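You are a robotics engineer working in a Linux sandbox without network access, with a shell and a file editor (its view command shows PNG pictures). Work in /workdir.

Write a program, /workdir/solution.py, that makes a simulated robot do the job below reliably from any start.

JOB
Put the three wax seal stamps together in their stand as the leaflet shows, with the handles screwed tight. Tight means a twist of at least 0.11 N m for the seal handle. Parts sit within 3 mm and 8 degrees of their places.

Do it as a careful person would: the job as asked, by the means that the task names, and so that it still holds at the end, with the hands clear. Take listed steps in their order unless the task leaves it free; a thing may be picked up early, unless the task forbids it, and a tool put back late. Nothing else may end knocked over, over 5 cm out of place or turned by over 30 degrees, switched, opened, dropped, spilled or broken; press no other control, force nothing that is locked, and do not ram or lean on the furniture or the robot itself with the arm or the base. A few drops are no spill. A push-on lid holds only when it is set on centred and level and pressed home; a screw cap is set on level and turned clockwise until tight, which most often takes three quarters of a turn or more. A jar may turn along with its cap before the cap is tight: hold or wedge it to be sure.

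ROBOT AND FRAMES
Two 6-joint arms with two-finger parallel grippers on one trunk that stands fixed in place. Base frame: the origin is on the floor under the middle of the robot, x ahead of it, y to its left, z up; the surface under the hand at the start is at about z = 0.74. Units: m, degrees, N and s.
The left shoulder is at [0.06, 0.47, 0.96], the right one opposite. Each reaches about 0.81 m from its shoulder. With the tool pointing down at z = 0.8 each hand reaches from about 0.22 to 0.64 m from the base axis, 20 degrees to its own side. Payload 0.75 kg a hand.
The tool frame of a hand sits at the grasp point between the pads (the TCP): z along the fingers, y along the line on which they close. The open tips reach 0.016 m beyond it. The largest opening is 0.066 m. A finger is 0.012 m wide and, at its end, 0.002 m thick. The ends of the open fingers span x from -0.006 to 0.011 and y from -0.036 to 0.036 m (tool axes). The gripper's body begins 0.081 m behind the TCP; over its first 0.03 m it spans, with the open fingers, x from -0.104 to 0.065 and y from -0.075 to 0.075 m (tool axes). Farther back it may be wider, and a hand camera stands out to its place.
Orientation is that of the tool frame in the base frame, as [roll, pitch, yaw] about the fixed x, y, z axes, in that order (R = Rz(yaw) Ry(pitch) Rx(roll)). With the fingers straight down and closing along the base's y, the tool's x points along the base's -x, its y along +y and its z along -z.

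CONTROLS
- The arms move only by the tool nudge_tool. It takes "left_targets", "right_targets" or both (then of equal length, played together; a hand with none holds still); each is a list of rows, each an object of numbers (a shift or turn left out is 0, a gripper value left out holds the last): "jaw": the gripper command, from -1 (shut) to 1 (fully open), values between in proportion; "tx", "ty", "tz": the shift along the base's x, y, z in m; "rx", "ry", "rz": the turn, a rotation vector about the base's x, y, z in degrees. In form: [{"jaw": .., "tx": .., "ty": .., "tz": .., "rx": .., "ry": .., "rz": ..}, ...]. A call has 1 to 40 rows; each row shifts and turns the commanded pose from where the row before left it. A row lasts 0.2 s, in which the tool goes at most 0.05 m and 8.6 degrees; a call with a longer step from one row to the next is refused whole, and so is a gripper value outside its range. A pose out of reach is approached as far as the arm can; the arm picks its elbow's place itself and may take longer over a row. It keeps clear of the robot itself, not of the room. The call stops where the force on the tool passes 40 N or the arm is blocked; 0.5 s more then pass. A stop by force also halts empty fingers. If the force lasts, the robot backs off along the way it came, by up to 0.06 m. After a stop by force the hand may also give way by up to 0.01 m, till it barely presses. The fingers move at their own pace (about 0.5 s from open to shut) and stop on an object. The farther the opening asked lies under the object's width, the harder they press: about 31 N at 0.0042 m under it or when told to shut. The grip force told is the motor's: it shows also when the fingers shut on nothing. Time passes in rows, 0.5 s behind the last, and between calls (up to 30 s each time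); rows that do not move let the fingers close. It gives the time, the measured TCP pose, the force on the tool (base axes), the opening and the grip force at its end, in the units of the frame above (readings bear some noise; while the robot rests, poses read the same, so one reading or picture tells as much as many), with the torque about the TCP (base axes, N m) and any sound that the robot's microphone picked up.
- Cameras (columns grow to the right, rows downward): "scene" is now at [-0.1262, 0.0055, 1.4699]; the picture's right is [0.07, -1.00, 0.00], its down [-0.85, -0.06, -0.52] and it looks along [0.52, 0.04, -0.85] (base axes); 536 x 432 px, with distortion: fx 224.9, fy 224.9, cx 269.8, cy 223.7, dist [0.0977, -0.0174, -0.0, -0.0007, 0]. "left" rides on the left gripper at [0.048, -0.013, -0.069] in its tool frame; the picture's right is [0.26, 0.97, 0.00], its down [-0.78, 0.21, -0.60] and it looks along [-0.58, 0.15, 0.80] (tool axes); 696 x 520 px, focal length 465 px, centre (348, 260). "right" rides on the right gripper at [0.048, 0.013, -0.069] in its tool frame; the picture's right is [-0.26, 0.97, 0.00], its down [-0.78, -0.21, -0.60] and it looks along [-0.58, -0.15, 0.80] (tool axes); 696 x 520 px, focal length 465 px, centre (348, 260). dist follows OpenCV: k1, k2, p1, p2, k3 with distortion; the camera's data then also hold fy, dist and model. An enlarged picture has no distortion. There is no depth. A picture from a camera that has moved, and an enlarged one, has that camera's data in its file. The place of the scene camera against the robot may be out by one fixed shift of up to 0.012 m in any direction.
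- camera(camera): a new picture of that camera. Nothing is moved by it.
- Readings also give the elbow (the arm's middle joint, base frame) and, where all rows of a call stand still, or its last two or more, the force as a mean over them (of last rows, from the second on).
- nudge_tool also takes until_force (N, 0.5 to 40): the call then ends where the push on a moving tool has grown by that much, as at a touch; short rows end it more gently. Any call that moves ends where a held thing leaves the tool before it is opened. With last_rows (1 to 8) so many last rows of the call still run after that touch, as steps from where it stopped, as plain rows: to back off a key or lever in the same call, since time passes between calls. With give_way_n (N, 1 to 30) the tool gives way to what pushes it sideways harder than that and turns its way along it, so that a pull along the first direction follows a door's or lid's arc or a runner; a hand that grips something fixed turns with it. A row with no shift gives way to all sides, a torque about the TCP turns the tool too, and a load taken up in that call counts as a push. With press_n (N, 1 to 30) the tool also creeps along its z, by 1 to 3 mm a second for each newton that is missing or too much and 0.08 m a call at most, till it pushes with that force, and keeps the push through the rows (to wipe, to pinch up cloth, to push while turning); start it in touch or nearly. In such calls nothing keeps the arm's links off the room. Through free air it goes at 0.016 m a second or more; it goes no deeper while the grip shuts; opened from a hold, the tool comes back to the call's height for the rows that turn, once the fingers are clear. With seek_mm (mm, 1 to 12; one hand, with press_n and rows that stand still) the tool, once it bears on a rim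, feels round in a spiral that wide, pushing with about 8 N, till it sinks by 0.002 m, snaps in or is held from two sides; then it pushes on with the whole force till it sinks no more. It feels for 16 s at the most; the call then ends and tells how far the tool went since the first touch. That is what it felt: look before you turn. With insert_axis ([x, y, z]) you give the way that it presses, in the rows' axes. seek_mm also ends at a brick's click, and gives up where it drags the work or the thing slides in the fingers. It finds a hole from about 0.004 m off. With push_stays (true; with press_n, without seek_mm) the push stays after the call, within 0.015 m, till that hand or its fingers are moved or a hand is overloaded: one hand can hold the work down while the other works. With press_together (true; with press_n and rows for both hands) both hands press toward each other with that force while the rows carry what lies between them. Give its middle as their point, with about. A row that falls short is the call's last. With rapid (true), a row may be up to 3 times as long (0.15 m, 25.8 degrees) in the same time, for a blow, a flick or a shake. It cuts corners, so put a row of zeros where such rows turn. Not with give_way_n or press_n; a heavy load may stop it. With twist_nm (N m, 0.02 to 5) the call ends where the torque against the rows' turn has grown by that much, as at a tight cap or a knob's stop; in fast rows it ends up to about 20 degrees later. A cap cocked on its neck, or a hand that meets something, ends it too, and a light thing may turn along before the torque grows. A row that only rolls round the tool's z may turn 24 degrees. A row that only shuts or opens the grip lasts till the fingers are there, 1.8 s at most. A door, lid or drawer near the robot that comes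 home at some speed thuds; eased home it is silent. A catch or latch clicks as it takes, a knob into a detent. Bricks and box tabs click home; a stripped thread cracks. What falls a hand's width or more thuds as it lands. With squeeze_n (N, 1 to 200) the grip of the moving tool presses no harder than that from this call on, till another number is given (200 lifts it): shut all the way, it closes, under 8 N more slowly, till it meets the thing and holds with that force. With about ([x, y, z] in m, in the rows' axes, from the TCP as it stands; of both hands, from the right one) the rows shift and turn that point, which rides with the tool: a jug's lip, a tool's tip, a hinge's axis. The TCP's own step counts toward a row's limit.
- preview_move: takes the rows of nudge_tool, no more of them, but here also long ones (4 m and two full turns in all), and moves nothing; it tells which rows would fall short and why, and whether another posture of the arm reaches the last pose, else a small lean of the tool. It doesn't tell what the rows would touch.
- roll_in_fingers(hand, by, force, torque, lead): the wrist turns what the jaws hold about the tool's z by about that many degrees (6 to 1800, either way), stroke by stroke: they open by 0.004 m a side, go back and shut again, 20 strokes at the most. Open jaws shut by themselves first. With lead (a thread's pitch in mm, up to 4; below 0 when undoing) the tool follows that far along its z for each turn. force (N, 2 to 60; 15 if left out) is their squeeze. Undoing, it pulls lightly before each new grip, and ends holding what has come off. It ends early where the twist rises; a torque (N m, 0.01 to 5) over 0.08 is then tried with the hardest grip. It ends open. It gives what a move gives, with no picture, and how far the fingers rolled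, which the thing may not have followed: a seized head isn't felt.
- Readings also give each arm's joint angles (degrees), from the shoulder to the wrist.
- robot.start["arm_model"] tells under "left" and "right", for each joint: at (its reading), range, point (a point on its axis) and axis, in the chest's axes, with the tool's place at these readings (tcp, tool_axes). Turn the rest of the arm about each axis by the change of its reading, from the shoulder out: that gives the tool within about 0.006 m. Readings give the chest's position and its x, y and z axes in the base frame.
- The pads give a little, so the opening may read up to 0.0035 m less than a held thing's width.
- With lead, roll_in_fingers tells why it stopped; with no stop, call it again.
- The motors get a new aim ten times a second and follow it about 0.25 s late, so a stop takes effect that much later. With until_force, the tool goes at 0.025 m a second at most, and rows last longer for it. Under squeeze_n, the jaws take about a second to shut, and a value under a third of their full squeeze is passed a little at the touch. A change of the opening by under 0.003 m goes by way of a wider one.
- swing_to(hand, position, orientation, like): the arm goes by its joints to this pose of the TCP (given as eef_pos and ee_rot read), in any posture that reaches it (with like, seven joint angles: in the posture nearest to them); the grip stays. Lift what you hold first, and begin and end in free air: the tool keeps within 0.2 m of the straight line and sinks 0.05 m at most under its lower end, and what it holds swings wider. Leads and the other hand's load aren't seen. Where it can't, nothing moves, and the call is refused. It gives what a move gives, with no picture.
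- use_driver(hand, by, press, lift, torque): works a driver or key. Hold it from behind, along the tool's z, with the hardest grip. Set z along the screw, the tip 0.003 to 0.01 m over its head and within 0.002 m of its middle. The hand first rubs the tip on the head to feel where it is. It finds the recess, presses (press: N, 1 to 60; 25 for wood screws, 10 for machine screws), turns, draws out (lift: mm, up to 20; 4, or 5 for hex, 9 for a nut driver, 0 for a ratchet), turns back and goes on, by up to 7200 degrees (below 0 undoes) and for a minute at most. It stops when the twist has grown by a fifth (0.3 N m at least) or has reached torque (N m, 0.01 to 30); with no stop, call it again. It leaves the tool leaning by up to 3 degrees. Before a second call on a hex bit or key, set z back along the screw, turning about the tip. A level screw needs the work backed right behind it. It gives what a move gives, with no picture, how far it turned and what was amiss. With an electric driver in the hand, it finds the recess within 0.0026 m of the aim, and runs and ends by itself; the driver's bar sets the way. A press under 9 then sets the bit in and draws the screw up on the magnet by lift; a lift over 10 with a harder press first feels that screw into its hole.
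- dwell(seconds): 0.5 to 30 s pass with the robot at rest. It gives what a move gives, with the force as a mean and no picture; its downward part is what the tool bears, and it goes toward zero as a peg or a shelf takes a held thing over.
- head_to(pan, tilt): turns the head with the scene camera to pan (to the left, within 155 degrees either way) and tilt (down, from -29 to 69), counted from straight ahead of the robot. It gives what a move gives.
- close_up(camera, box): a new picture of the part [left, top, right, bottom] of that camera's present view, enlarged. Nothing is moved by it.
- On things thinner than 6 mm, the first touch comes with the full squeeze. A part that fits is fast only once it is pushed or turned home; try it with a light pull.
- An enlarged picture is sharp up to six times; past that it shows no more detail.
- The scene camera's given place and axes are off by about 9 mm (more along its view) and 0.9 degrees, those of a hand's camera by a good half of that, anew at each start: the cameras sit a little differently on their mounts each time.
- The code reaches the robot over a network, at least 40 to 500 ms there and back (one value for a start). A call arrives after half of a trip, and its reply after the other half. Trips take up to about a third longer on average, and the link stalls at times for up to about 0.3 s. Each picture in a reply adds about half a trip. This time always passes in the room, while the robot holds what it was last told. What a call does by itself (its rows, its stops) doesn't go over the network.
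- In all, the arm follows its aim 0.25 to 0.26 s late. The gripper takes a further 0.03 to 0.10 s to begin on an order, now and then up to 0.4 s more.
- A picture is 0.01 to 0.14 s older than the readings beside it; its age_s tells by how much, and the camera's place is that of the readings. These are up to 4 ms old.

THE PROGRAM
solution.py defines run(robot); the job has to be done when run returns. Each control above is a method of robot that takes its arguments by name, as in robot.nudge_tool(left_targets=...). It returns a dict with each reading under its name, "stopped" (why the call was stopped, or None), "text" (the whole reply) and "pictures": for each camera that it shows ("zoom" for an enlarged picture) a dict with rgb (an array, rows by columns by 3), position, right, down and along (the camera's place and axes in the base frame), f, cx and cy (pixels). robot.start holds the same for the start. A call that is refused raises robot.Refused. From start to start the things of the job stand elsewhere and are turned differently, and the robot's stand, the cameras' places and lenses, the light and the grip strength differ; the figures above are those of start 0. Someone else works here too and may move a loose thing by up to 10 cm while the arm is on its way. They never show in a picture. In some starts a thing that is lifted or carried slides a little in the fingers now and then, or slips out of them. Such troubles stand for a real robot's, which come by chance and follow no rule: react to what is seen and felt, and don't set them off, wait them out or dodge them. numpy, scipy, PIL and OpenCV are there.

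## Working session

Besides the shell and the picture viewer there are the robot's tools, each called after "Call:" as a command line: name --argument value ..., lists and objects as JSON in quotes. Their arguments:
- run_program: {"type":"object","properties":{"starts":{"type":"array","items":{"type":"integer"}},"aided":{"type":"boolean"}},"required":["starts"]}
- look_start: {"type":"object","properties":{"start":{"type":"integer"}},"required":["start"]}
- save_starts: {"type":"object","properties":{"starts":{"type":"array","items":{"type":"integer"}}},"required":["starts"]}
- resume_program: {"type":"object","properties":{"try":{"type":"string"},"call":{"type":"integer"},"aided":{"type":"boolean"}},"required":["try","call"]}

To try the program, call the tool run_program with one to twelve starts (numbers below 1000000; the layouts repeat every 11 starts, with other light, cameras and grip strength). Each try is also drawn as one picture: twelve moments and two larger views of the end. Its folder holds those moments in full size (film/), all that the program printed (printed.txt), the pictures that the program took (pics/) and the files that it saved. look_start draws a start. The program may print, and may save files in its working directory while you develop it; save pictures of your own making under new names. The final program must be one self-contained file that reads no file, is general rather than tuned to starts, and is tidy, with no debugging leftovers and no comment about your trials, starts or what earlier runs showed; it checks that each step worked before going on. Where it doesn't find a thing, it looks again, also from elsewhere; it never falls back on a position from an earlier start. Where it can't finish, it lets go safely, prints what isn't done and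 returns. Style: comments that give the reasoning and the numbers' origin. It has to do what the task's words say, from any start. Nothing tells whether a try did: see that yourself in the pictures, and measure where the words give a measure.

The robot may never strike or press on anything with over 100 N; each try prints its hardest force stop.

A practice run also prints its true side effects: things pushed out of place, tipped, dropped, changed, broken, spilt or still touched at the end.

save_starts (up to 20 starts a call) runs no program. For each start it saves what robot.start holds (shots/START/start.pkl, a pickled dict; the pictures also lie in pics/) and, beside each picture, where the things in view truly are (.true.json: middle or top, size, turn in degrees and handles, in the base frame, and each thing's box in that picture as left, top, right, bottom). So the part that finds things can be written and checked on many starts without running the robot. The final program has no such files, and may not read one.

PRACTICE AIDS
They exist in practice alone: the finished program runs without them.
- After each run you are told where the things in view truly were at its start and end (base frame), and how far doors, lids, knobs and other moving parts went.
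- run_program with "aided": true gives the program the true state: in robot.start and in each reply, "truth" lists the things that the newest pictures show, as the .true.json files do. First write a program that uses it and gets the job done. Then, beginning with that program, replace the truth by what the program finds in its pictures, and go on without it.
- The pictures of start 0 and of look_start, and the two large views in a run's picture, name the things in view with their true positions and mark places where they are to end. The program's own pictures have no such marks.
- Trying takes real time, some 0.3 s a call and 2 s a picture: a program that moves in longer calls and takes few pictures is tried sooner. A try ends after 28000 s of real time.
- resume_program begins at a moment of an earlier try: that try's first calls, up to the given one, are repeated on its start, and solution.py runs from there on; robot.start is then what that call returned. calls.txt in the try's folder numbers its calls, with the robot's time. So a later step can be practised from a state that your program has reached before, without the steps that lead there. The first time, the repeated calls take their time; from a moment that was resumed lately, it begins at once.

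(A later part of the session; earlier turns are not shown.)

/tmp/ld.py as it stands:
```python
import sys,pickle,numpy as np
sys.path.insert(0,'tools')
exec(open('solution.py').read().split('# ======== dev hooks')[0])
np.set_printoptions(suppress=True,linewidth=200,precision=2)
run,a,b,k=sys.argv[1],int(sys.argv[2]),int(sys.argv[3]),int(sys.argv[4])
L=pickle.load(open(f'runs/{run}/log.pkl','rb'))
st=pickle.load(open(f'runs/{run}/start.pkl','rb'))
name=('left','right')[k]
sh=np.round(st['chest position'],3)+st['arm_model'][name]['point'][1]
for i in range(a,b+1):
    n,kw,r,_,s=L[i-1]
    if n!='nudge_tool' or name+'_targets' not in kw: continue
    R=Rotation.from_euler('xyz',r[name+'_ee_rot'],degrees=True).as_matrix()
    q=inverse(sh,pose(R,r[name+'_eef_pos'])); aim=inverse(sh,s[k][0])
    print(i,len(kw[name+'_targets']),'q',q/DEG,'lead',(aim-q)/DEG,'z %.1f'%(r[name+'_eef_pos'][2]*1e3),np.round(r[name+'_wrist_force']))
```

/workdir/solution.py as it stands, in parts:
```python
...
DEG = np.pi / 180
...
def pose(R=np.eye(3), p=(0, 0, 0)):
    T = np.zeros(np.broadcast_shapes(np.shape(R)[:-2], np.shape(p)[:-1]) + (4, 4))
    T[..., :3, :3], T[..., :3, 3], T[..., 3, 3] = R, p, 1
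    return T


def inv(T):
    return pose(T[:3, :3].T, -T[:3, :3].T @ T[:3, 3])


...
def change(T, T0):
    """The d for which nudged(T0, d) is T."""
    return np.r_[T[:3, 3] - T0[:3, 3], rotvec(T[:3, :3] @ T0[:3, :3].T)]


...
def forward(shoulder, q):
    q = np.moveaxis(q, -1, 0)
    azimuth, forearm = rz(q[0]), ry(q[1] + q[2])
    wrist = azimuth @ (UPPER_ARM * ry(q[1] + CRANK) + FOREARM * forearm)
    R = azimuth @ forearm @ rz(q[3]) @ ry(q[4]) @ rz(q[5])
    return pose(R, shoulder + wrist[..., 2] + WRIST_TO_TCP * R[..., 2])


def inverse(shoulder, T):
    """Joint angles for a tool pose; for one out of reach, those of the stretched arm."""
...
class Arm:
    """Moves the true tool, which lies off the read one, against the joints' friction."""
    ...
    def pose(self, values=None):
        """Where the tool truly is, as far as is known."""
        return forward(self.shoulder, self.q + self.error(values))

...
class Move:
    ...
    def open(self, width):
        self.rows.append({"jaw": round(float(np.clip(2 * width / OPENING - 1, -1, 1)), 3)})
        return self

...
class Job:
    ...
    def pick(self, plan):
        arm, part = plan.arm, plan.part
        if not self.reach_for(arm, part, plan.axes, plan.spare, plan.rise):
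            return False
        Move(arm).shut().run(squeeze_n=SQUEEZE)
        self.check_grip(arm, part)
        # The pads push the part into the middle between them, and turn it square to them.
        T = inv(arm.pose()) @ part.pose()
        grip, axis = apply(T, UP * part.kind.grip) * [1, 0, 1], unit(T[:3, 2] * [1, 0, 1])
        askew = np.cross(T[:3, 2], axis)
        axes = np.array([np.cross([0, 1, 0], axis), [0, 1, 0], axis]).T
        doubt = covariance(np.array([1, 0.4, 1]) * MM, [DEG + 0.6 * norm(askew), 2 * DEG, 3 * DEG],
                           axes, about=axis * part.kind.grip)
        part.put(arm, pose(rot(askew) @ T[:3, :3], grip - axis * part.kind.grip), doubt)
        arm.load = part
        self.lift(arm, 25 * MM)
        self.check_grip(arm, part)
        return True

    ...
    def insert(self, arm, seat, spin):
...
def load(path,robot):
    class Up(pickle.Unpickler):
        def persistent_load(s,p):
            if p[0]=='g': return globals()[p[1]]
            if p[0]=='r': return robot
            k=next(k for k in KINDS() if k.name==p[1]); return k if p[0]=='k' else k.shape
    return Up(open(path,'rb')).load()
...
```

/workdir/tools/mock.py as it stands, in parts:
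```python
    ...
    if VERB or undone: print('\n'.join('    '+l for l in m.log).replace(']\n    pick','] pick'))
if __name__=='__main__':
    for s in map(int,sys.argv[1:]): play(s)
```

```bash
cd /workdir && cat exp/x_slip.py; python3 /tmp/ld.py 033_start68 60 325 0 | awk 'NR%2==0' | cut -c1-140
```

```text
# ---- injected drops
RNG=[None]; LEFT=[3]; PSLIP=.3
_travel=Job.travel
def travel(self,arm,goal):
    if RNG[0] is None: RNG[0]=np.random.default_rng(int(abs(np.sum(self.world.link.robot.start['left_joint angles']))*10))
    if arm.load and LEFT[0] and RNG[0].random()<PSLIP:
        LEFT[0]-=1; arm.parked=False
        way=np.vstack(Room(self.world).add_hand(self.other(arm)).route(arm,goal)); n=int(RNG[0].choice([0,len(way),RNG[0].integers(len(way)),RNG[0].integers(len(way))]))
        if n: arm.go(way[:n])
        say('INJECT drop of',arm.load,'at',arm.load.pose()[:3,3].round(3),n,len(way))
        if RNG[0].random()<.25: say('INJECT only a halt')
        else:
            Move(arm).open(arm.width+8*MM).wait(3).run(); arm.go(arm.straight(arm.pose(),backed(arm.pose(),20*MM),10*MM)); Move(arm).shut().run()
        arm.synced=False; raise Halted('injected: the held thing left the tool')
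    return _travel(self,arm,goal)
Job.travel=travel
86 1 q [-13.82 -19.59 125.75   4.8   73.79 -12.6 ] lead [ 0.43 -1.18 -0.28 -0.18  0.3   0.2 ] z 980.2 [-0.  1. -1.]
89 9 q [-55.45  39.37  91.42   4.63  49.29 -22.91] lead [-0.09 -1.05  0.97 -0.09 -0.7  -0.18] z 758.5 [2. 1. 4.]
92 3 q [-55.33  39.35  91.39   4.46  49.4  -22.77] lead [-0.09 -3.39  0.96  0.07 -0.81 -0.27] z 758.8 [ 8. -8. -7.]
94 6 q [-55.34  37.14  90.21   4.52  53.3  -22.59] lead [-0.08 -3.55  0.01 -0.01 -0.33 -0.3 ] z 781.6 [-2.  3. -9.]
97 14 q [-58.22  33.81  99.6   12.11  47.76  65.  ] lead [ 0.4  -0.77  0.24 -0.55  0.33  0.35] z 772.5 [ 2. -4.  4.]
100 5 q [-58.23  35.15  99.6   12.68  47.14  64.2 ] lead [ 0.19 -0.03  0.3  -0.44 -0.2   0.01] z 762.5 [-2.  4. 14.]
102 7 q [-59.15  30.86  98.21  12.76  53.26  64.24] lead [ 0.04 -3.06 -0.44 -0.58  0.35  0.37] z 801.2 [ 0.  2. -8.]
105 32 q [-36.97  31.45 105.32 -35.57  51.75 -60.69] lead [ 0.09 -1.02  0.65  0.09 -0.47 -0.5 ] z 788.6 [ 1. -1.  4.]
109 5 q [-40.07  37.   104.93 -39.73  46.25 -57.63] lead [-0.18 -3.08  1.02  0.38 -0.55 -1.09] z 750.2 [ 11. -10.  -7.]
111 1 q [-40.12  36.85 105.09 -39.4   46.24 -58.17] lead [-0.13 -2.94  0.88  0.18 -0.55 -0.55] z 750.4 [10. -7. -2.]
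113 40 q [-42.16  50.67  69.44 -43.57  86.94  84.06] lead [ -0.51  11.4  -11.73  -3.41   6.64  45.41] z 822.9 [-16.  14.   3.]
116 4 q [-42.66  63.23  58.69 -46.37  92.72 130.18] lead [ 0.15 -0.62  0.09 -0.83  0.88 -0.33] z 771.1 [-4.  4.  4.]
118 2 q [-42.63  63.61  57.97 -46.1   91.24 130.72] lead [ 0.12 -0.73 -0.35 -0.27  0.69 -0.2 ] z 766.8 [-7.  6.  4.]
121 34 q [-13.67 -18.93 125.38   4.15  73.54 -11.98] lead [ 0.32 -2.11  0.28  0.17 -0.17 -0.42] z 979.1 [12. -4.  4.]
170 22 q [-58.74  44.59  70.39   4.46  65.11  17.93] lead [ 0.03 -1.08  1.1  -0.36 -0.99 -0.07] z 805.6 [ 1. -2.  4.]
174 6 q [-58.69  49.49  70.55   4.53  59.7   17.46] lead [ 0.24 -1.32  1.3  -0.5  -1.1   0.38] z 759.9 [ 1. -3.  4.]
176 7 q [-58.61  47.41  69.21   4.57  62.93  17.86] lead [ 0.15 -3.74  0.38 -0.36 -0.46  0.02] z 785.2 [  6. -10.  -1.]
178 1 q [-61.87  39.65  77.82   4.57  62.55  14.46] lead [ 0.05 -1.03  0.64 -0.53 -0.3  -0.03] z 815.1 [0. 1. 3.]
180 1 q [-61.92  40.64  77.78   4.42  62.58  14.47] lead [ 0.1  -1.11  0.68 -0.39 -0.34 -0.03] z 806.6 [ 1. -1.  3.]
182 1 q [-61.94  41.6   77.72   4.41  62.72  14.46] lead [ 0.12 -1.15  0.73 -0.37 -0.47 -0.02] z 798.5 [-3.  5.  2.]
184 1 q [-61.98  42.69  77.7    4.46  62.88  14.38] lead [ 0.17 -1.33  0.76 -0.43 -0.64  0.06] z 789.1 [-4. 10.  2.]
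186 1 q [-61.95  43.14  77.77   4.44  62.58  14.49] lead [ 0.14 -0.85  0.7  -0.4  -0.34 -0.05] z 784.9 [-0.  1.  6.]
188 1 q [-61.91  43.28  77.81   4.44  62.82  14.43] lead [ 0.09 -0.07  0.68 -0.4  -0.6  -0.  ] z 783.6 [-5. 10. 13.]
190 7 q [-61.92  40.43  74.18   4.7   69.49  14.52] lead [-0.03 -3.63  0.07 -0.32 -0.31 -0.04] z 825.9 [-2.  3. -8.]
233 1 q [-13.74 -19.36 125.63   3.89  72.96 -12.2 ] lead [ 0.36 -1.71 -0.27  0.14  0.17 -0.21] z 979.6 [ 0. -1. -0.]
250 24 q [-13.95 -18.6  125.32   4.4   73.65 -12.42] lead [ 0.71 -2.5  -0.02 -0.17  0.36  0.32] z 978.0 [10. -3.  2.]
253 19 q [-16.59  31.77  95.36 -24.65  29.4   52.3 ] lead [ 0.45 -1.14  0.88 -1.91 -0.37  1.66] z 826.3 [ 4. -1.  5.]
256 19 q [-13.88 -18.74 125.5    4.42  73.49 -12.16] lead [ 0.69 -2.42 -0.15 -0.07  0.54 -0.18] z 977.7 [12. -3.  1.]
267 18 q [-39.42  25.6  106.37  44.54  35.58 -82.47] lead [-0.1  -1.3   1.6   2.59 -1.06 -2.43] z 833.8 [ 3. -2.  4.]
271 5 q [-36.78  32.55 103.45  48.17  30.91 -84.76] lead [-0.   -3.39  1.38  3.04 -0.47 -3.04] z 794.0 [10. -9. -6.]
273 1 q [-36.73  32.45 103.88  49.25  31.13 -85.61] lead [-0.1  -3.28  0.95  1.97  0.03 -2.19] z 793.8 [ 9. -8.  0.]
275 21 q [-43.47  54.03  53.02  -2.83  44.45  14.89] lead [ 0.16 -2.1   1.45 -1.31 -2.13  0.74] z 824.4 [-17.  17.   1.]
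282 2 q [-44.12  53.12  54.85  -0.    41.79  10.39] lead [ 0.23 -2.44  1.47 -0.69 -1.76  0.32] z 827.0 [-7.  5.  1.]
284 2 q [-44.19  53.08  54.55   0.35  42.69  10.13] lead [ 0.15 -2.4   1.77 -1.05 -1.56  0.59] z 827.9 [-2.  2.  0.]
286 2 q [-44.22  53.07  54.6   -0.03  43.09  10.51] lead [ 0.15 -2.4   1.72 -0.66 -1.59  0.21] z 826.9 [1. 0. 1.]
288 2 q [-44.25  53.12  54.49   0.13  43.65  10.42] lead [ 0.32 -2.44  1.84 -0.82 -2.09  0.3 ] z 826.2 [-12.  10.   0.]
290 1 q [-44.25  54.56  54.24   0.13  43.6   10.35] lead [ 0.31 -1.83  2.09 -0.83 -2.05  0.36] z 811.5 [-17.  18.   6.]
292 19 q [-44.13  55.36  53.81   0.2   43.34  10.06] lead [ 0.2  -1.88  2.51 -0.89 -1.78  0.65] z 805.5 [-13.  12.   3.]
295 2 q [-44.14  57.12  50.41   0.86  46.2    9.8 ] lead [ 0.21 -2.3   2.22 -0.39 -2.36  0.13] z 803.1 [-19.  20.   2.]
299 1 q [-43.97  49.    57.45   1.34  47.99   9.91] lead [ 0.39 -4.14  1.7  -0.79 -1.71  0.44] z 846.5 [ 0. -3. -5.]
302 8 q [-43.09  27.91 115.92  27.25  27.67 -67.57] lead [ 0.29 -1.37  0.54  1.82 -1.15 -1.93] z 763.4 [-8.  6.  5.]
305 4 q [-42.82  27.8  116.44  26.37  27.45 -66.22] lead [-0.32 -3.33  1.16  2.69 -0.23 -3.21] z 761.9 [ 5. -5. -7.]
307 6 q [-42.9   24.44 115.11  22.96  31.99 -62.47] lead [-0.07 -3.45  0.43  1.84 -0.43 -2.01] z 787.9 [ 0.  1. -8.]
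310 7 q [-41.04  54.99  45.16   5.2   65.62  -1.9 ] lead [ 0.2  -5.03  2.83 -0.22 -2.26 -0.01] z 837.3 [ 24. -23.  -2.]
315 2 q [-41.1   54.7   42.82   5.35  68.73  -1.46] lead [ 0.04 -2.63  2.32 -0.25 -2.04 -0.21] z 852.0 [-22.  18.  -2.]
317 2 q [-41.24  54.79  42.34   5.5   69.31  -1.3 ] lead [ 0.09 -2.73  2.82 -0.41 -2.08 -0.36] z 853.5 [10. -8.  3.]
319 2 q [-41.27  54.83  42.56   5.21  69.54  -1.31] lead [ 0.14 -2.79  2.63 -0.12 -1.89 -0.37] z 851.4 [ 6. -6.  2.]
321 1 q [-41.28  56.74  42.22   5.21  70.17  -1.26] lead [ 0.25 -2.77  2.95 -0.11 -2.52 -0.42] z 832.3 [-21.  19.  -0.]
323 1 q [-41.25  57.3   41.91   5.21  70.22  -1.22] lead [ 0.23 -2.58  3.24 -0.11 -2.56 -0.45] z 828.0 [-23.  19.   3.]
325 1 q [-41.24  57.62  41.54   5.21  70.17  -1.22] lead [ 0.21 -2.16  3.62 -0.11 -2.52 -0.46] z 826.8 [ 1. -1.  8.]
```

```bash
cd /workdir && cat > /tmp/ld.py <<'E'
import sys,pickle,numpy as np
sys.path.insert(0,'tools')
exec(open('solution.py').read().split('# ======== dev hooks')[0])
np.set_printoptions(suppress=True,linewidth=200,precision=2)
run,a,b,k=sys.argv[1],int(sys.argv[2]),int(sys.argv[3]),int(sys.argv[4])
L=pickle.load(open(f'runs/{run}/log.pkl','rb'))
st=pickle.load(open(f'runs/{run}/start.pkl','rb'))
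name=('left','right')[k]
sh=np.round(st['chest position'],3)+st['arm_model'][name]['point'][1]
for i in range(a,b+1):
    n,kw,r,_,s=L[i-1]
    if n=='swing_to' and kw['hand']==name: print(i,'SWING',kw['position'],kw['orientation'],r[name+'_eef_pos'],r[name+'_ee_rot'],[k for k in r if 'reach' in k],r['stopped']); continue
    if n!='nudge_tool' or name+'_targets' not in kw: continue
    R=Rotation.from_euler('xyz',r[name+'_ee_rot'],degrees=True).as_matrix()
    T=pose(R,r[name+'_eef_pos']); q=inverse(sh,T); aim=inverse(sh,s[k][0])
    print(i,len(kw[name+'_targets']),'q',(q/DEG).round(),'lead',(aim-q)/DEG,'z %.1f'%(r[name+'_eef_pos'][2]*1e3),np.round(r[name+'_wrist_force']),(r['stopped'] or '')[:60])
E
python3 /tmp/ld.py 033_start68 1 104 0; grep -n INJECT runs/033_start68/dbg.txt
```

```text
2 SWING [0.3, 0.42, 0.98] [180.0, 0.0, 180.0] [0.3005, 0.4193, 0.9746] [179.6, -1.4, -180.0] [] None
13 1 q [-12. -18. 126.   0.  74. -12.] lead [ 0.03 -1.05 -0.29 -0.03  0.    0.03] z 974.1 [ 8. -3.  1.] 
15 1 q [-12. -18. 126.  -0.  74. -12.] lead [-0.04 -1.01 -0.32  0.07  0.02 -0.07] z 974.1 [ 9. -3.  1.] 
17 1 q [-12. -18. 126.   0.  74. -12.] lead [ 0.07 -1.   -0.37 -0.25  0.09  0.14] z 973.9 [ 6.  0. -1.] 
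18 18 q [-49.  47.  48.   2.  80. -27.] lead [-0.15 -0.3  -0.71  0.07 -0.09 -0.27] z 895.0 [-10.  12.   0.] 
20 14 q [-37.  30.  87. -11.  46.  40.] lead [ 0.07 -0.15  0.23 -0.16 -0.6   0.29] z 860.9 [ 3. -3.  5.] 
22 19 q [-13. -19. 125.   4.  74. -13.] lead [ 0.2  -1.54  0.16  0.18  0.3   0.02] z 981.0 [12. -4.  2.] 
44 22 q [-24.  31.  91. -24.  50.  77.] lead [-0.05 -0.14  0.17 -0.41 -0.47  0.55] z 845.7 [ 4. -2.  5.] 
64 22 q [-14. -19. 125.   5.  74. -12.] lead [ 0.45 -1.41  0.09 -0.09  0.28  0.09] z 981.1 [12. -4.  2.] 
86 1 q [-14. -20. 126.   5.  74. -13.] lead [ 0.43 -1.18 -0.28 -0.18  0.3   0.2 ] z 980.2 [-0.  1. -1.] 
87 21 q [-55.  35.  91.   4.  55. -22.] lead [ 0.15 -1.19  1.17 -0.12 -0.75 -0.09] z 799.7 [ 2. -4.  4.] 
89 9 q [-55.  39.  91.   5.  49. -23.] lead [-0.09 -1.05  0.97 -0.09 -0.7  -0.18] z 758.5 [2. 1. 4.] 
91 4 q [-55.  39.  91.   4.  49. -23.] lead [ 0.11 -3.41  0.93  0.11 -0.75 -0.21] z 758.5 [ 1. -4. -7.] 
92 3 q [-55.  39.  91.   4.  49. -23.] lead [-0.09 -3.39  0.96  0.07 -0.81 -0.27] z 758.8 [ 8. -8. -7.] 
93 1 q [-55.  39.  91.   4.  50. -23.] lead [-0.08 -3.24  1.05  0.04 -0.96 -0.24] z 760.4 [ 3. -2. -1.] 
94 6 q [-55.  37.  90.   5.  53. -23.] lead [-0.08 -3.55  0.01 -0.01 -0.33 -0.3 ] z 781.6 [-2.  3. -9.] 
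95 23 q [-68.  49.  69.   4.  61.  84.] lead [-0.02 -0.92  0.05 -0.56  0.05  0.33] z 768.6 [-1.  6.  3.] 
97 14 q [-58.  34. 100.  12.  48.  65.] lead [ 0.4  -0.77  0.24 -0.55  0.33  0.35] z 772.5 [ 2. -4.  4.] 
99 3 q [-58.  35. 100.  12.  48.  64.] lead [ 0.18 -0.92  0.1  -0.52  0.39  0.37] z 765.4 [-2.  2.  4.] 
100 5 q [-58.  35. 100.  13.  47.  64.] lead [ 0.19 -0.03  0.3  -0.44 -0.2   0.01] z 762.5 [-2.  4. 14.] 
101 2 q [-58.  36. 100.  13.  47.  64.] lead [ 0.3  -0.86  0.11 -0.78 -0.16  0.48] z 758.8 [-4.  7.  5.] 
102 7 q [-59.  31.  98.  13.  53.  64.] lead [ 0.04 -3.06 -0.44 -0.58  0.35  0.37] z 801.2 [ 0.  2. -8.] 
104 1 q [-59.  31.  98.  13.  53.  64.] lead [ 0.09 -2.97 -0.22 -0.58  0.36  0.37] z 802.7 [ 1. -1. -7.] 
117:[128 234s] INJECT drop of oblong die at [0.31 0.04 0.76] 0 9
143:[152 267s] INJECT drop of oblong die at [0.35 0.04 0.8 ] 2 9
```

```bash
cd /workdir && cat > /tmp/dr.py <<'E'
import sys,pickle,numpy as np
sys.path.insert(0,'tools')
exec(open('solution.py').read().split('# ======== dev hooks')[0])
np.set_printoptions(suppress=True,linewidth=200,precision=1)
def jac(sh,q):
    T=forward(sh,q); return np.array([change(forward(sh,q+d),T) for d in 1e-5*np.eye(6)]).T/1e-5
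def series(run,k):
    L=pickle.load(open(f'runs/{run}/log.pkl','rb'))
    st=pickle.load(open(f'runs/{run}/start.pkl','rb'))
    name=('left','right')[k]
    sh=np.round(st['chest position'],3)+st['arm_model'][name]['point'][1]
    out=[]
    for i,(n,kw,r,_,s) in enumerate(L,1):
        if n=='swing_to' and kw['hand']==name: out.append((i,None)); continue
        if n!='nudge_tool' or name+'_targets' not in kw or r['stopped']: continue
        if len(kw[name+'_targets'])==40: continue
        R=Rotation.from_euler('xyz',r[name+'_ee_rot'],degrees=True).as_matrix()
        T=pose(R,r[name+'_eef_pos']); q=inverse(sh,T)
        if s[k][0] is None: continue
        w=np.r_[r[name+'_wrist_force'],r[name+'_torque']]
        lead=-jac(sh,q).T@w/Arm.STIFFNESS
        d=change(s[k][0],forward(sh,q+lead))*np.r_[[1e3]*3,[1/DEG]*3]
        out.append((i,d,len(kw[name+'_targets']),q))
    return out
if __name__=='__main__':
    if sys.argv[1]=='-v':
        for o in series(sys.argv[2],int(sys.argv[3])):
            if int(sys.argv[4])<=o[0]<=int(sys.argv[5]): print(o[0],o[1],*(o[2:3]),(o[3]/DEG).round() if len(o)>3 else '')
    else:
      for run in sys.argv[1:]:
        for k in 0,1:
            S=series(run,k); txt=[]; buf=[]
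            for o in S+[(0,None)]:
                if o[1] is not None: buf.append(o)
                if buf and (o[1] is None or len(buf)>=40):
                    if len(buf)>5: txt.append('%d:%s'%(buf[-1][0],','.join('%.0f'%v for v in np.median([b[1] for b in buf[-15:]],0)[:3])))
                    buf=[]
                if o[1] is None and o[0]: txt.append('S')
            print(run,'lr'[k],' '.join(txt))
E
python3 /tmp/dr.py $(cd runs; ls -d 033_* 032_* 028_*); python3 /tmp/dr.py -v 033_start68 0 1 125
```

```text
028_start36 l S 129:5,-4,14 S 370:0,-5,11 492:10,-4,12
028_start36 r S 50:6,3,12 S 200:5,5,12 302:10,4,12 402:-2,6,25 449:4,4,-4 503:2,3,19 545:2,4,-7
028_start45 l S 79:4,-2,17 131:11,-4,21 S 214:13,-2,13 S 268:3,-3,10 S 332:4,-4,0 394:3,-1,8 446:-18,-7,-12 485:1,-4,6
028_start45 r S 371:9,5,13 498:-5,6,-1 533:1,4,-12
028_start46 l S 155:-2,6,0 S 181:4,-1,8 S 301:7,-4,7 348:-5,-5,-14 417:1,-2,14 463:3,-2,-14 505:5,-4,11
028_start46 r S 75:2,2,14 S 251:-1,2,5 409:5,3,11 529:4,0,-7 564:4,4,-7
028_start48 l S 81:4,-6,19 156:6,-3,14 265:3,-9,17 310:4,-4,-9 428:8,-5,14
028_start48 r S 184:6,4,14 322:6,4,8 S 388:1,2,5 S 453:4,0,-10 478:4,2,-10
028_start49 l S 78:4,-3,9 S 101:1,5,5 S 212:9,-3,13 269:0,-2,14 351:8,-5,15 402:4,25,-5 438:-1,3,7 S 504:-0,3,7 548:-3,-5,-7
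028_start49 r S 181:5,3,14 325:7,2,13 597:10,3,21 649:1,5,19 695:7,5,-5
028_start52 l S 60:3,-1,9 S 150:12,-3,12 S 238:8,-7,19 S 309:3,-4,16 356:7,28,-2 406:3,7,8 454:4,32,-7 573:5,-7,2
028_start52 r S 202:7,2,12 493:3,2,10 545:-5,3,11 597:2,2,-6 632:6,3,-5
028_start53 l S 85:-3,-5,9 138:8,-2,7 S 234:8,-3,14 307:4,-8,25 355:9,36,-11 408:-2,2,-7 495:3,-2,8
028_start53 r S 199:9,3,9 447:8,4,10 S 536:-30,7,-14 565:6,4,-12
028_start54 l S 75:2,-1,6 S 168:7,-6,13
028_start54 r S 114:9,6,20 S 180:6,7,21 S 288:9,4,10
032_start55 l S 103:6,-5,14 161:12,-8,26 269:4,-6,27 316:4,-9,-7 385:-6,23,-12 444:-4,-4,-9
032_start55 r S 193:8,8,24 327:9,4,16 459:1,7,-6 492:6,3,-9
032_start57 l S 71:9,-5,17 S 143:8,-4,10 231:1,-0,2 S 392:7,-5,14 446:1,-6,-13 512:4,-6,15 560:-35,-1,-15 647:4,-6,12
032_start57 r S 47:10,-0,10 S 300:10,3,12 357:10,7,22 493:2,3,10 633:-1,3,13 680:-4,2,-7 698:5,2,-6
032_start58 l S 82:6,-2,9 S 186:7,-3,13 S 288:7,-3,9 527:7,-5,16 584:6,4,6 641:5,-2,-1
032_start58 r S 118:1,1,13 S 271:9,6,22 369:8,5,12 414:5,-24,-3 494:-11,-4,6 659:3,2,10 706:-24,10,-8
032_start59 l S 79:5,-8,18 147:1,-6,12 S 256:4,4,-5 320:2,3,-3 S 389:-0,-0,11 449:1,-4,-8
032_start59 r S 182:8,11,27 433:-0,1,10 484:-32,4,-12 500:5,3,-8
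032_start62 l S 77:3,-5,15 83:13,-2,11 S 239:8,-4,13 278:6,-4,9 S 363:4,-8,23 372:14,-4,15 S 581:9,-4,14 635:6,2,-9 664:2,-8,-12
032_start62 r S 204:7,3,11 408:8,2,8 496:4,4,14 544:-18,6,-9 614:8,4,17
032_start63 l S 81:1,-2,15 179:10,-5,27 241:1,-0,8 S 307:3,-5,22 329:2,-1,11 S 408:9,19,-3 452:4,-11,-1 505:-2,-11,-5 633:6,-5,1
032_start63 r S 120:3,3,10 S 347:7,2,11 572:-7,4,12 625:7,2,24 673:-25,13,-7 708:7,3,-4
032_start64 l S 81:8,-4,13 146:12,-4,13 S 237:5,-4,13 314:6,4,-2 361:4,-8,-5 412:-2,32,-13 492:3,-5,12
032_start64 r S 198:8,4,12 434:12,4,12 S 507:-1,7,-10 545:5,2,-12
032_start65 l S 450:9,-14,28 713:9,-9,20
032_start65 r S 92:1,0,7 S 116:4,3,10 S 144:-1,1,11 S 169:5,0,4 S 226:1,-3,2 S 247:8,6,7 S 310:2,2,10 369:-2,2,12 443:-1,2,8 517:13,8,32 589:-14,2,-12 641:3,3,23 687:-26,-1,-15 741:-15,-17,-15 759:-12,-6,-12
033_start67 l S 81:5,-5,6 133:8,-6,21 S 164:4,-2,9 S 258:7,-5,16 312:2,-2,1 379:6,-4,16 428:-17,-4,-9 489:-1,-2,-4
033_start67 r S 223:15,3,24 S 479:11,3,30 526:-5,6,-8 539:4,3,-1
033_start68 l S 176:4,-6,15 290:-6,2,7 345:15,-10,35 S 418:6,-8,23 473:9,-14,33 510:1,-2,14 S 659:4,-4,12 717:4,-2,5 765:7,32,-14 846:4,-2,4 905:5,-8,15
033_start68 r S 75:4,5,16 S 134:9,4,11 S 158:2,4,11 S 210:0,-0,-0 S 568:5,3,4 618:-2,-1,-1 894:2,0,2 950:-3,3,7 1003:-9,2,6 1050:-36,8,-19 1074:1,3,-18
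033_start69 l S 72:1,-5,20 S 164:15,-6,26 S 310:7,-2,10 396:6,-1,23 528:6,7,7 572:6,-3,-3
033_start69 r S 41:6,2,10 S 198:0,1,8 282:2,2,8 355:4,4,24 440:-23,11,-6 590:4,3,9 637:-27,10,-9 657:-0,4,-7
033_start70 l S 40:3,0,5 S 100:12,-5,28 S 214:4,-1,12
033_start70 r S 86:6,3,8
033_start71 l S 137:5,-4,11 243:7,-1,11 296:5,32,-9 347:3,-6,20 395:-6,29,-10 497:3,-3,9
033_start71 r S 113:6,3,14 227:2,4,17 428:14,3,11 S 493:-1,2,9 541:-21,5,-8 559:5,3,-7
033_start74 l S 80:4,-9,13 155:15,-3,17 S 204:4,-2,13 S 274:7,-3,20 433:1,-2,11 488:1,-3,11 541:6,1,15 589:-22,-8,-3 640:2,-3,7 687:5,35,-9 733:4,-8,-4
033_start74 r S 177:8,1,10 294:5,4,6 S 360:5,4,24 715:8,4,13 765:2,-17,-7 792:6,0,-5
033_start75 l S 81:3,-5,10 138:13,-4,17 S 254:9,-8,19 327:0,1,5 333:4,-5,10 S 408:-5,3,3 480:6,-4,24 532:-29,-9,-11 583:6,-7,27 630:-0,-7,-7
033_start75 r S 187:9,5,11 249:14,7,31 S 659:6,3,22 706:4,0,-15
033_start76 l S 216:5,-2,12 276:13,-4,17 S 307:4,1,11 S 315:13,-16,32 S 556:8,26,-5 603:5,-4,-2
033_start76 r S 104:-0,2,10 162:8,9,24 252:7,5,11 389:-5,-4,5 442:-17,2,-10 494:1,3,24 613:-2,0,10 650:-13,-9,-16
2 None 
13 [11.8 -4.4 10.  -1.1 -4.  -0.2] 1 [-12. -18. 126.   0.  74. -12.]
15 [12.6 -4.5 10.1 -1.1 -4.1 -0.1] 1 [-12. -18. 126.  -0.  74. -12.]
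17 [ 7.1  0.1  6.5 -0.4 -2.4  0.2] 1 [-12. -18. 126.   0.  74. -12.]
18 [-9.2 13.8 -8.1  3.9  3.   0.4] 18 [-49.  47.  48.   2.  80. -27.]
20 [ 8.5 -8.1 18.3 -2.2 -2.9 -0.2] 14 [-37.  30.  87. -11.  46.  40.]
22 [15.9 -4.3 13.2 -1.5 -5.9 -0.3] 19 [-13. -19. 125.   4.  74. -13.]
44 [11.5 -5.4 17.1 -1.7 -3.2  0.3] 22 [-24.  31.  91. -24.  50.  77.]
64 [17.  -4.7 13.  -1.9 -5.9  0. ] 22 [-14. -19. 125.   5.  74. -12.]
86 [ 0.5  1.9  6.2 -0.4 -1.3  0.5] 1 [-14. -20. 126.   5.  74. -13.]
87 [ 6.  -8.  16.9 -2.9 -2.  -0. ] 21 [-55.  35.  91.   4.  55. -22.]
89 [ 6.1 -0.8 12.7 -1.4 -1.2  0.6] 9 [-55.  39.  91.   5.  49. -23.]
91 [ 2.6 -9.4 16.3 -3.1 -1.9 -0.1] 4 [-55.  39.  91.   4.  49. -23.]
92 [ 13.6 -16.   23.3  -5.1  -3.5   0.2] 3 [-55.  39.  91.   4.  49. -23.]
93 [  9.7 -10.9  25.7  -4.   -2.8   0.3] 1 [-55.  39.  91.   4.  50. -23.]
94 [-2.6  2.1  7.8 -0.3 -0.2 -0.1] 6 [-55.  37.  90.   5.  53. -23.]
95 [1.9 7.3 7.7 1.2 0.5 0.2] 23 [-68.  49.  69.   4.  61.  84.]
97 [ 6.1 -8.9 15.2 -2.4 -1.1  0.3] 14 [-58.  34. 100.  12.  48.  65.]
99 [ 0.1  0.7  9.7 -0.3  0.2  0.3] 3 [-58.  35. 100.  12.  48.  64.]
100 [ 4.7  0.3 16.3 -0.6 -0.5  0.9] 5 [-58.  35. 100.  13.  47.  64.]
101 [-2.7 12.   3.3  1.6  1.4  1.3] 2 [-58.  36. 100.  13.  47.  64.]
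102 [ 0.6  1.2  9.2 -0.8  0.1  0.3] 7 [-59.  31.  98.  13.  53.  64.]
104 [ 2.5 -4.9 13.7 -2.1 -0.7  0.1] 1 [-59.  31.  98.  13.  53.  64.]
105 [ 2.4 -3.6 11.8 -1.  -1.   0.5] 32 [-37.  31. 105. -36.  52. -61.]
107 [-16.3   5.5   2.5   1.1   2.2  -2.1] 9 [-40.  37. 105. -39.  46. -58.]
109 [ 27.6 -12.8  21.5  -3.   -5.8   3.4] 5 [-40.  37. 105. -40.  46. -58.]
110 [20.7 -9.1 19.2 -2.2 -4.7  2.6] 4 [-40.  37. 105. -40.  46. -58.]
111 [ 27.2 -12.4  25.1  -3.3  -5.7   2.6] 1 [-40.  37. 105. -39.  46. -58.]
112 [21.6 -6.1 13.7 -1.8 -4.5  3. ] 6 [-40.  34. 105. -38.  49. -60.]
114 [-24.7  10.3   6.    2.1   4.4  -5.3] 15 [-43.  63.  58. -46.  93. 130.]
116 [-6.7  1.4 12.1 -0.   1.8 -1.3] 4 [-43.  63.  59. -46.  93. 130.]
117 [-27.9   7.6  15.4   1.4   5.   -5.9] 6 [-43.  63.  58. -46.  92. 130.]
118 [-14.4   3.5   9.9   0.9   2.8  -2.8] 2 [-43.  64.  58. -46.  91. 131.]
119 [-35.7   5.3   7.8   2.5   5.8  -6.6] 7 [-39.  65.  51. -44.  97. 128.]
121 [15.5 -4.  15.4 -1.6 -6.3  0.2] 34 [-14. -19. 125.   4.  74. -12.]
```

```bash
cd /workdir && cat > /tmp/dr.py <<'E'
import sys,pickle,numpy as np
sys.path.insert(0,'tools')
exec(open('solution.py').read().split('# ======== dev hooks')[0])
np.set_printoptions(suppress=True,linewidth=200,precision=1)
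def jac(sh,q):
    T=forward(sh,q); return np.array([change(forward(sh,q+d),T) for d in 1e-5*np.eye(6)]).T/1e-5
SIG=np.array([.15,1.3,.4,.2,.25,.2])*DEG
def series(run,k):
    L=pickle.load(open(f'runs/{run}/log.pkl','rb'))
    st=pickle.load(open(f'runs/{run}/start.pkl','rb'))
    name=('left','right')[k]
    sh=np.round(st['chest position'],3)+st['arm_model'][name]['point'][1]
    out=[]
    for i,(n,kw,r,_,s) in enumerate(L,1):
        if n=='swing_to' and kw['hand']==name: out.append((i,None)); continue
        if n!='nudge_tool' or name+'_targets' not in kw or r['stopped']: continue
        if len(kw[name+'_targets'])==40 or 'squeeze_n' in kw: continue
        R=Rotation.from_euler('xyz',r[name+'_ee_rot'],degrees=True).as_matrix()
        T=pose(R,r[name+'_eef_pos']); q=inverse(sh,T)
        if s[k][0] is None: continue
        lead=inverse(sh,s[k][0])-q-np.array([0,-1.4,-.4,0,-.05,0])*DEG
        out.append((i,lead/SIG,np.linalg.inv(jac(sh,q))/SIG[:,None],len(kw[name+'_targets']),q))
    return out
def est(buf):
    A=np.vstack([b[2] for b in buf]+[np.diag([1/.005]*3+[1/DEG]*3)]); y=np.r_[np.concatenate([b[1] for b in buf]),np.zeros(6)]
    w=np.ones(len(y))
    for _ in range(4):
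        x=np.linalg.lstsq(A*w[:,None],y*w,rcond=None)[0]; w=1/np.sqrt(1+(y-A@x)**2/2)
    return x*np.r_[[1e3]*3,[1/DEG]*3]
if __name__=='__main__':
    if sys.argv[1]=='-v':
        for o in series(sys.argv[2],int(sys.argv[3])):
            if int(sys.argv[4])<=o[0]<=int(sys.argv[5]): print(o[0],*((est([o]),o[3],(o[4]/DEG).round()) if o[1] is not None else 'S'))
    else:
      for run in sys.argv[1:]:
        for k in 0,1:
            S=series(run,k); txt=[]; buf=[]
            for o in S+[(0,None)]:
                if o[1] is not None: buf.append(o)
                if buf and (o[1] is None or len(buf)>=40):
                    if len(buf)>8: txt.append('%d:%s'%(buf[-1][0],','.join('%.0f'%v for v in est(buf[-25:])[:3]).replace('-0','0')))
                    buf=[]
                if o[1] is None and o[0]: txt.append('S')
            print(run[4:],'lr'[k],' '.join(txt))
E
python3 /tmp/dr.py $(cd runs; ls -d 033_* 032_*)
```

```text
start55 l S 106:0,0,-1 165:0,-1,0 278:1,1,-2 363:0,0,0 444:1,-1,1
start55 r S 195:0,0,-1 332:0,0,-1 477:1,0,-1 492:1,0,-1
start57 l S 71:-1,0,-2 S 145:-1,1,-1 235:0,0,1 S 395:-1,0,-2 465:0,-1,-2 547:0,0,-2 647:0,-1,0
start57 r S 47:-1,0,0 S 302:0,1,1 364:-1,0,1 585:1,-1,-1 639:0,0,-1 698:1,0,2
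start58 l S 82:-2,0,-1 S 186:0,0,0 S 292:-1,0,-2 534:1,0,0 602:0,0,-3 657:0,-1,2
start58 r S 119:0,0,-2 S 273:0,0,-1 379:1,0,1 480:1,-1,-1 645:0,0,0 710:1,0,-2
start59 l S 82:0,0,-2 147:-1,0,-1 S 266:0,0,-2 325:1,0,-1 S 394:1,0,1 449:1,-1,2
start59 r S 186:0,0,-1 442:0,0,0 500:1,0,-2
start62 l S 79:0,0,-1 S 239:-1,0,-2 278:-1,1,-1 S 364:-1,0,0 S 583:-1,0,0 649:1,-1,0 664:1,-1,3
start62 r S 204:-1,0,-1 408:1,-1,-2 498:1,0,-1 571:3,0,-1
start63 l S 84:1,-1,4 189:-1,0,-2 241:0,1,-2 S 310:-1,1,-3 329:-1,0,-2 S 421:0,-1,-2 488:0,0,2 633:0,-1,2
start63 r S 120:0,0,0 S 351:-1,0,0 579:-1,1,0 629:0,0,-1 706:1,0,-5
start64 l S 83:-1,-1,-2 146:0,0,0 S 255:0,1,-1 325:0,0,-2 396:0,0,-4 492:1,-1,5
start64 r S 200:0,0,0 439:-1,-1,0 S 514:0,1,-1 545:1,0,-1
start65 l S 470:-2,0,-2 713:-1,0,-1
start65 r S 92:-1,0,-2 S 116:0,0,0 S 144:-1,0,-1 S 169:0,-1,-3 S 226:-1,0,-2 S S 312:-1,-1,0 378:0,1,-1 456:0,-1,-3 548:-1,0,-1 620:0,0,-5 691:0,0,-5 759:0,0,-1
start67 l S 84:0,0,-1 133:-1,0,-2 S 164:-1,-1,1 S 261:0,0,-1 327:0,0,-1 404:-1,0,-3 489:1,-1,3
start67 r S 223:-1,0,0 S 481:-1,1,-1 539:1,0,-1
start68 l S 179:-2,2,-3 295:-2,2,-3 350:7,-4,4 S 421:0,-1,3 474:0,-1,7 510:-1,1,-9 S 662:0,0,-1 723:0,0,0 814:1,-1,1 891:0,-1,-4
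start68 r S 75:-1,0,-5 S 134:0,-1,0 S 158:0,0,1 S S 570:-2,-1,-4 621:-4,-2,-13 902:-3,-1,-7 960:-3,-1,-12 1009:-3,-1,-11 1074:-1,-2,-8
start69 l S 72:-1,0,-1 S 164:0,0,1 S 314:0,0,-1 476:0,0,1 543:0,0,-1 602:0,-1,0
start69 r S 41:0,-1,1 S 200:0,0,0 287:0,0,-1 400:0,0,0 474:0,0,-1 635:0,0,-3 657:1,0,1
start70 l S 40:-1,1,0 S 100:0,0,0 S 214:0,0,-1
start70 r S
start71 l S 139:0,0,0 249:0,0,0 323:0,-1,-2 390:0,0,-1 497:1,0,2
start71 r S 115:1,1,2 231:1,0,2 428:-1,0,0 S 498:0,0,2 559:0,0,-2
start74 l S 84:1,-1,2 155:2,0,2 S 204:0,0,1 S 277:0,0,0 444:-1,0,-1 493:0,0,-1 550:-1,-1,-3 628:0,0,-2 700:0,0,-7
start74 r S 179:0,0,1 294:1,0,0 S 363:0,0,0 722:0,0,-2 790:1,0,-2
start75 l S 83:-1,0,-2 138:-1,0,-1 S 265:-1,1,-1 331:-1,1,-3 S 410:-1,1,-4 486:0,1,-4 555:0,-1,-4 624:1,0,-2
start75 r S 189:0,0,-1 249:0,-1,0 S 662:0,1,1 709:0,0,-5
start76 l S 219:-1,1,0 276:0,0,0 S 307:-1,1,0 S S 592:0,-1,-3
start76 r S 106:0,0,-1 166:-1,-2,-5 259:-1,0,-1 401:0,0,-2 470:1,0,-1 588:0,0,1 650:1,0,0
```

```bash
cd /workdir && cat > /tmp/dr2.py <<'E'
import sys
sys.argv=sys.argv
exec(open('/tmp/dr.py').read().split("if __name__")[0])
run,k,a,b,W=sys.argv[1],int(sys.argv[2]),int(sys.argv[3]),int(sys.argv[4]),int(sys.argv[5])
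st=pickle.load(open(f'runs/{run}/start.pkl','rb'))
name=('left','right')[k]
sh=np.round(st['chest position'],3)+st['arm_model'][name]['point'][1]
buf=[]
def flush():
    if buf: print(buf[0][0],buf[-1][0],est(buf)); buf.clear()
for o in series(run,k):
    if not a<=o[0]<=b: continue
    if o[1] is None: flush(); print('S',o[0]); continue
    R=forward(sh,o[4])[:3,:3]; M=np.eye(6); M[3:,3:]=R
    buf.append((o[0],o[1],o[2]@M))
    if len(buf)>=W: flush()
flush()
print(st['chest position'],st['chest axes'])
E
python3 /tmp/dr2.py 033_start68 0 1 520 10;  python3 /tmp/dr2.py 033_start68 1 1 1100 14; python3 /tmp/dr2.py 033_start69 0 1 700 20
```

```text
S 2
13 87 [-1.3  0.8  1.2  0.  -0.2 -0. ]
89 102 [-1.4  1.6  2.9  0.2 -0.4 -0.2]
104 118 [-1.   1.2  2.6  0.3 -0.5 -0.2]
119 179 [-0.7  0.7  3.5  0.3 -0.7 -0.4]
180 189 [-2.5  4.3 -4.5  0.5  0.5 -0.2]
190 266 [-2.   2.4  4.5  0.2 -0.8 -0.6]
267 284 [-0.2  1.2  3.7  0.3 -1.1 -0.4]
285 295 [-1.5  2.8 -1.7  0.3 -0.5 -0.5]
296 314 [ 0.4  1.7  6.7  0.3 -1.3 -0.4]
315 324 [-1.5  2.6 -0.2  0.2 -0.5 -0.5]
325 337 [-2.2  2.4 -3.   0.2 -0.1 -0.3]
339 350 [-0.4  1.6  0.2  0.4  0.3 -0.4]
S 351
354 375 [-0.5  0.8 -0.4  0.1  0.1 -0.1]
376 392 [-0.4 -0.4 -2.8  0.1  0.2  0.1]
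393 405 [ 0.3 -1.2  3.6  0.  -0.3  0. ]
406 421 [ 0.   0.2 -0.4 -0.   0.1  0.1]
422 435 [ 0.2 -0.2  3.1  0.  -0.2  0. ]
436 448 [ 0.6 -0.7  3.3  0.  -0.3  0.1]
449 461 [-0.2 -0.5  3.2  0.1 -0.1  0.1]
462 474 [-0.4 -0.8  2.9  0.  -0.2  0.1]
475 487 [ 0.5 -0.1 -2.3 -0.1  0.2 -0.1]
488 501 [-1.9  1.5 -9.7 -0.1  1.2  0.2]
502 510 [ -2.4   1.7 -12.6  -0.1   1.5   0.1]
S 511
513 516 [-1.3  0.4  0.3  0.  -0.  -0.1]
[0.0001, -0.0001, 0.9601] [[1.0, 0.0004, 0.0], [-0.0004, 1.0, 0.0], [0.0, 0.0, 1.0]]
S 3
23 47 [-0.8  0.1  0.8  0.  -0.2 -0.1]
48 62 [-0.9  0.4 -2.7 -0.1  0.2 -0.1]
65 75 [ -0.6  -2.1 -10.8   0.3   0.9  -0.3]
S 76
122 134 [-0.4 -0.7 -0.4  0.   0.1  0.1]
S 135
145 158 [-0.8 -0.6 -0.6  0.1  0.2 -0. ]
S 159
201 210 [-1.2 -2.2 -7.7  0.2  0.7  0. ]
S 211
221 242 [-0.7  0.5 -0.1 -0.1 -0.1  0.1]
243 427 [-0.6 -0.   0.4 -0.1 -0.1  0.2]
494 577 [-3.5 -1.4 -8.5  0.3  1.  -0.4]
578 594 [-1.4 -1.  -3.4  0.3  0.5 -0.5]
595 611 [-3.1 -0.4 -8.7  0.4  0.9 -0.6]
612 634 [ -3.3  -2.1 -11.7   0.5   1.3  -0.6]
636 707 [-2.5 -1.3 -9.6  0.4  1.  -0.6]
722 806 [-2.3 -1.2 -7.9  0.4  0.8 -0.4]
807 913 [-2.1 -0.1 -6.8  0.2  0.6 -0.5]
914 931 [-2.5 -0.4 -9.5  0.2  0.8 -0.4]
934 950 [-1.8 -1.5 -9.8  0.2  0.9 -0.2]
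951 968 [ -2.8  -0.8 -11.9   0.    1.   -0.2]
969 986 [ -2.8  -0.8 -10.4   0.1   0.9  -0.3]
989 1005 [-1.9 -1.1 -8.9  0.3  0.7 -0.3]
1006 1023 [-2.6  0.1 -5.8  0.4  0.6 -0.4]
1025 1052 [ -1.6  -1.6 -11.6   0.1   0.7  -0.5]
1055 1074 [-1.5 -1.2 -8.4  0.3  0.6 -0.5]
[0.0001, -0.0001, 0.9601] [[1.0, 0.0004, 0.0], [-0.0004, 1.0, 0.0], [0.0, 0.0, 1.0]]
S 2
13 72 [-0.5 -0.2 -0.1  0.1  0.1  0. ]
S 73
119 149 [ 0.  -0.4 -0.  -0.  -0.1 -0.1]
150 164 [-0.5  0.1  3.1 -0.1 -0.3 -0. ]
S 165
175 253 [-0.1  0.4  0.5 -0.1 -0.1 -0.1]
255 314 [-0.5  0.  -1.6 -0.   0.1 -0. ]
315 375 [-0.3  0.3  0.4  0.   0.   0.1]
376 476 [ 0.   0.2  1.4 -0.  -0.1 -0.1]
478 509 [ 0.3 -0.1  2.6  0.  -0.3  0. ]
510 543 [ 0.1 -0.4  0.4 -0.  -0.1  0. ]
546 602 [-0.5 -0.5 -1.5 -0.2  0.1  0.1]
[0.0001, 0.0002, 0.9601] [[1.0, 0.0, 0.0], [0.0, 1.0, 0.0], [0.0, 0.0, 1.0]]
```

```bash
cd /workdir && python3 - <<'E'
import pickle,glob,numpy as np
for run in ['033_start68','033_start69','033_start74']:
    L=pickle.load(open(f'runs/{run}/log.pkl','rb'))
    A=np.array([np.r_[r['chest position'],np.array(r['chest axes'])[0,1:],np.array(r['chest axes'])[1,2]] for n,kw,r,_,s in L if 'chest axes' in r])
    print(run,A.mean(0).round(5),A.std(0).round(5)); print((A[:12,3]*1e4).round(),(A[::40,3]*1e4).round())
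for f in sorted(glob.glob('runs/03[23]*/start.pkl')+glob.glob('runs/02[4568]*/start.pkl')):
    s=pickle.load(open(f,'rb')); print(f[5:16],s['chest axes'][0][1],end='; ')
L=pickle.load(open(f'runs/033_start68/log.pkl','rb'))
print(); print(L[86][2]['text'][:1500])
E
```

```text
033_start68 [ 9.000e-05 -1.000e-04  9.601e-01  0.000e+00  1.000e-05 -0.000e+00] [3.e-05 0.e+00 0.e+00 0.e+00 4.e-05 0.e+00]
[0. 0. 0. 0. 0. 0. 0. 0. 0. 0. 0. 0.] [0. 0. 0. 0. 0. 0. 0. 0. 0. 0. 0. 0. 0. 0. 0. 0. 0. 0. 0. 0.]
033_start69 [ 9.000e-05  2.000e-04  9.601e-01 -0.000e+00  1.000e-05 -0.000e+00] [3.e-05 0.e+00 0.e+00 0.e+00 4.e-05 1.e-05]
[ 0.  0. -1.  0.  0.  0.  0.  0.  0.  0.  0.  0.] [0. 0. 0. 0. 0. 0. 0. 0. 0. 0. 0. 0. 0.]
033_start74 [ 1.9e-04  1.0e-04  9.6e-01  0.0e+00  1.0e-05 -0.0e+00] [3.e-05 0.e+00 0.e+00 1.e-05 3.e-05 1.e-05]
[ 0.  1. -1.  0.  0.  0.  0.  0.  0.  0.  0.  0.] [0. 0. 0. 0. 0. 0. 0. 0. 0. 0. 0. 0. 0. 0. 0.]
024_start1/ 0.0; 024_start2/ 0.0; 024_start3/ 0.0; 024_start9/ 0.0; 025_start0/ 0.0; 025_start10 0.0004; 025_start4/ 0.0; 025_start8/ 0.0; 026_start11 0.0; 026_start5/ 0.0; 026_start6/ 0.0; 026_start7/ 0.0; 028_start36 0.0; 028_start45 0.0; 028_start46 0.0004; 028_start48 0.0; 028_start49 0.0004; 028_start52 0.0004; 028_start53 0.0; 028_start54 0.0; 032_start55 0.0004; 032_start57 0.0; 032_start58 0.0; 032_start59 0.0; 032_start62 0.0004; 032_start63 0.0004; 032_start64 0.0; 032_start65 0.0; 033_start67 0.0; 033_start68 0.0004; 033_start69 0.0; 033_start70 0.0004; 033_start71 0.0; 033_start74 0.0004; 033_start75 0.0; 033_start76 0.0; 
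time: 145.5
left_eef_pos: [0.3349, 0.0965, 0.7997]
left_ee_rot: [176.6, 1.0, 143.9]
left_wrist_force: [2.4, -3.9, 4.2]
left_mean force: [2.24, -3.33, 4.48]
left_torque: [0.29, 0.05, 0.01]
left_gripper_width: 0.0145
left_grip_force: 0.0
left_joint angles: [55.2, 34.7, 0.0, 90.7, -4.3, 55.0, 21.5]
left_elbow: [0.186, 0.29, 1.173]
right_eef_pos: [0.2984, -0.4199, 0.9786]
right_ee_rot: [-179.9, -0.4, 180.0]
right_wrist_force: [-2.2, -0.9, 1.0]
right_mean force: [-2.11, -0.34, 1.22]
right_torque: [-0.01, 0.03, -0.01]
right_gripper_width: 0.0079
right_grip_force: 0.0
right_joint angles: [11.8, -19.3, 0.0, 125.6, 0.0, 74.1, 11.8]
right_elbow: [0.0181, -0.4789, 1.2629]
left joints allow a turn about the tool's z of: [190.0, -150.0]
chest position: [0.0001, -0.0001, 0.9601]
chest axes: [[1.0, 0.0, 0.0], [0.0, 1.0, 0.0], [0.0, 0.0, 1.0]]
head pan, tilt: [0.0, 48.0]
```

```bash
cd /workdir && for r in 033_start68 033_start69; do for k in 0 1; do echo $r $k; python3 /tmp/ld.py $r 1 $(python3 -c "import pickle;print(len(pickle.load(open('runs/$r/log.pkl','rb'))))") $k | awk '/SWING/{print $1,"S"} / -1[89]\. 12[56]\./ && $2>3{print}' | sed -E 's/q \[[^]]*\]//; s/z .*//' | head -24; done; done
```

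```text
033_start68 0
2 S
22 19  lead [ 0.2  -1.54  0.16  0.18  0.3   0.02] 
64 22  lead [ 0.45 -1.41  0.09 -0.09  0.28  0.09] 
121 34  lead [ 0.32 -2.11  0.28  0.17 -0.17 -0.42] 
191 21  lead [ 0.51 -1.98  0.12 -0.04 -0.09 -0.02] 
250 24  lead [ 0.71 -2.5  -0.02 -0.17  0.36  0.32] 
256 19  lead [ 0.69 -2.42 -0.15 -0.07  0.54 -0.18] 
351 S
511 S
824 21  lead [ 0.08 -1.16 -0.01  0.23  0.02 -0.6 ] 
828 18  lead [ 0.38 -1.14 -0.06 -0.29  0.3   0.2 ] 
1015 21  lead [ 0.24 -1.24  0.11 -0.02  0.21  0.06] 
033_start68 1
3 S
76 S
135 S
158 22  lead [-0.4  -1.35  0.06  0.33  0.21 -0.25] 
159 S
211 S
251 21  lead [-0.1  -1.26 -0.08 -0.01  0.48  0.26] 
298 22  lead [-0.3  -1.48  0.18  0.16  0.12 -0.09] 
818 22  lead [ 0.16 -0.93  1.41 -0.38 -0.77 -0.28] 
033_start69 0
2 S
73 S
165 S
033_start69 1
3 S
32 19  lead [-0.25 -1.39 -0.   -0.02  0.53  0.15] 
42 S
109 20  lead [-0.13 -1.74  0.25  0.08 -0.    0.  ] 
```

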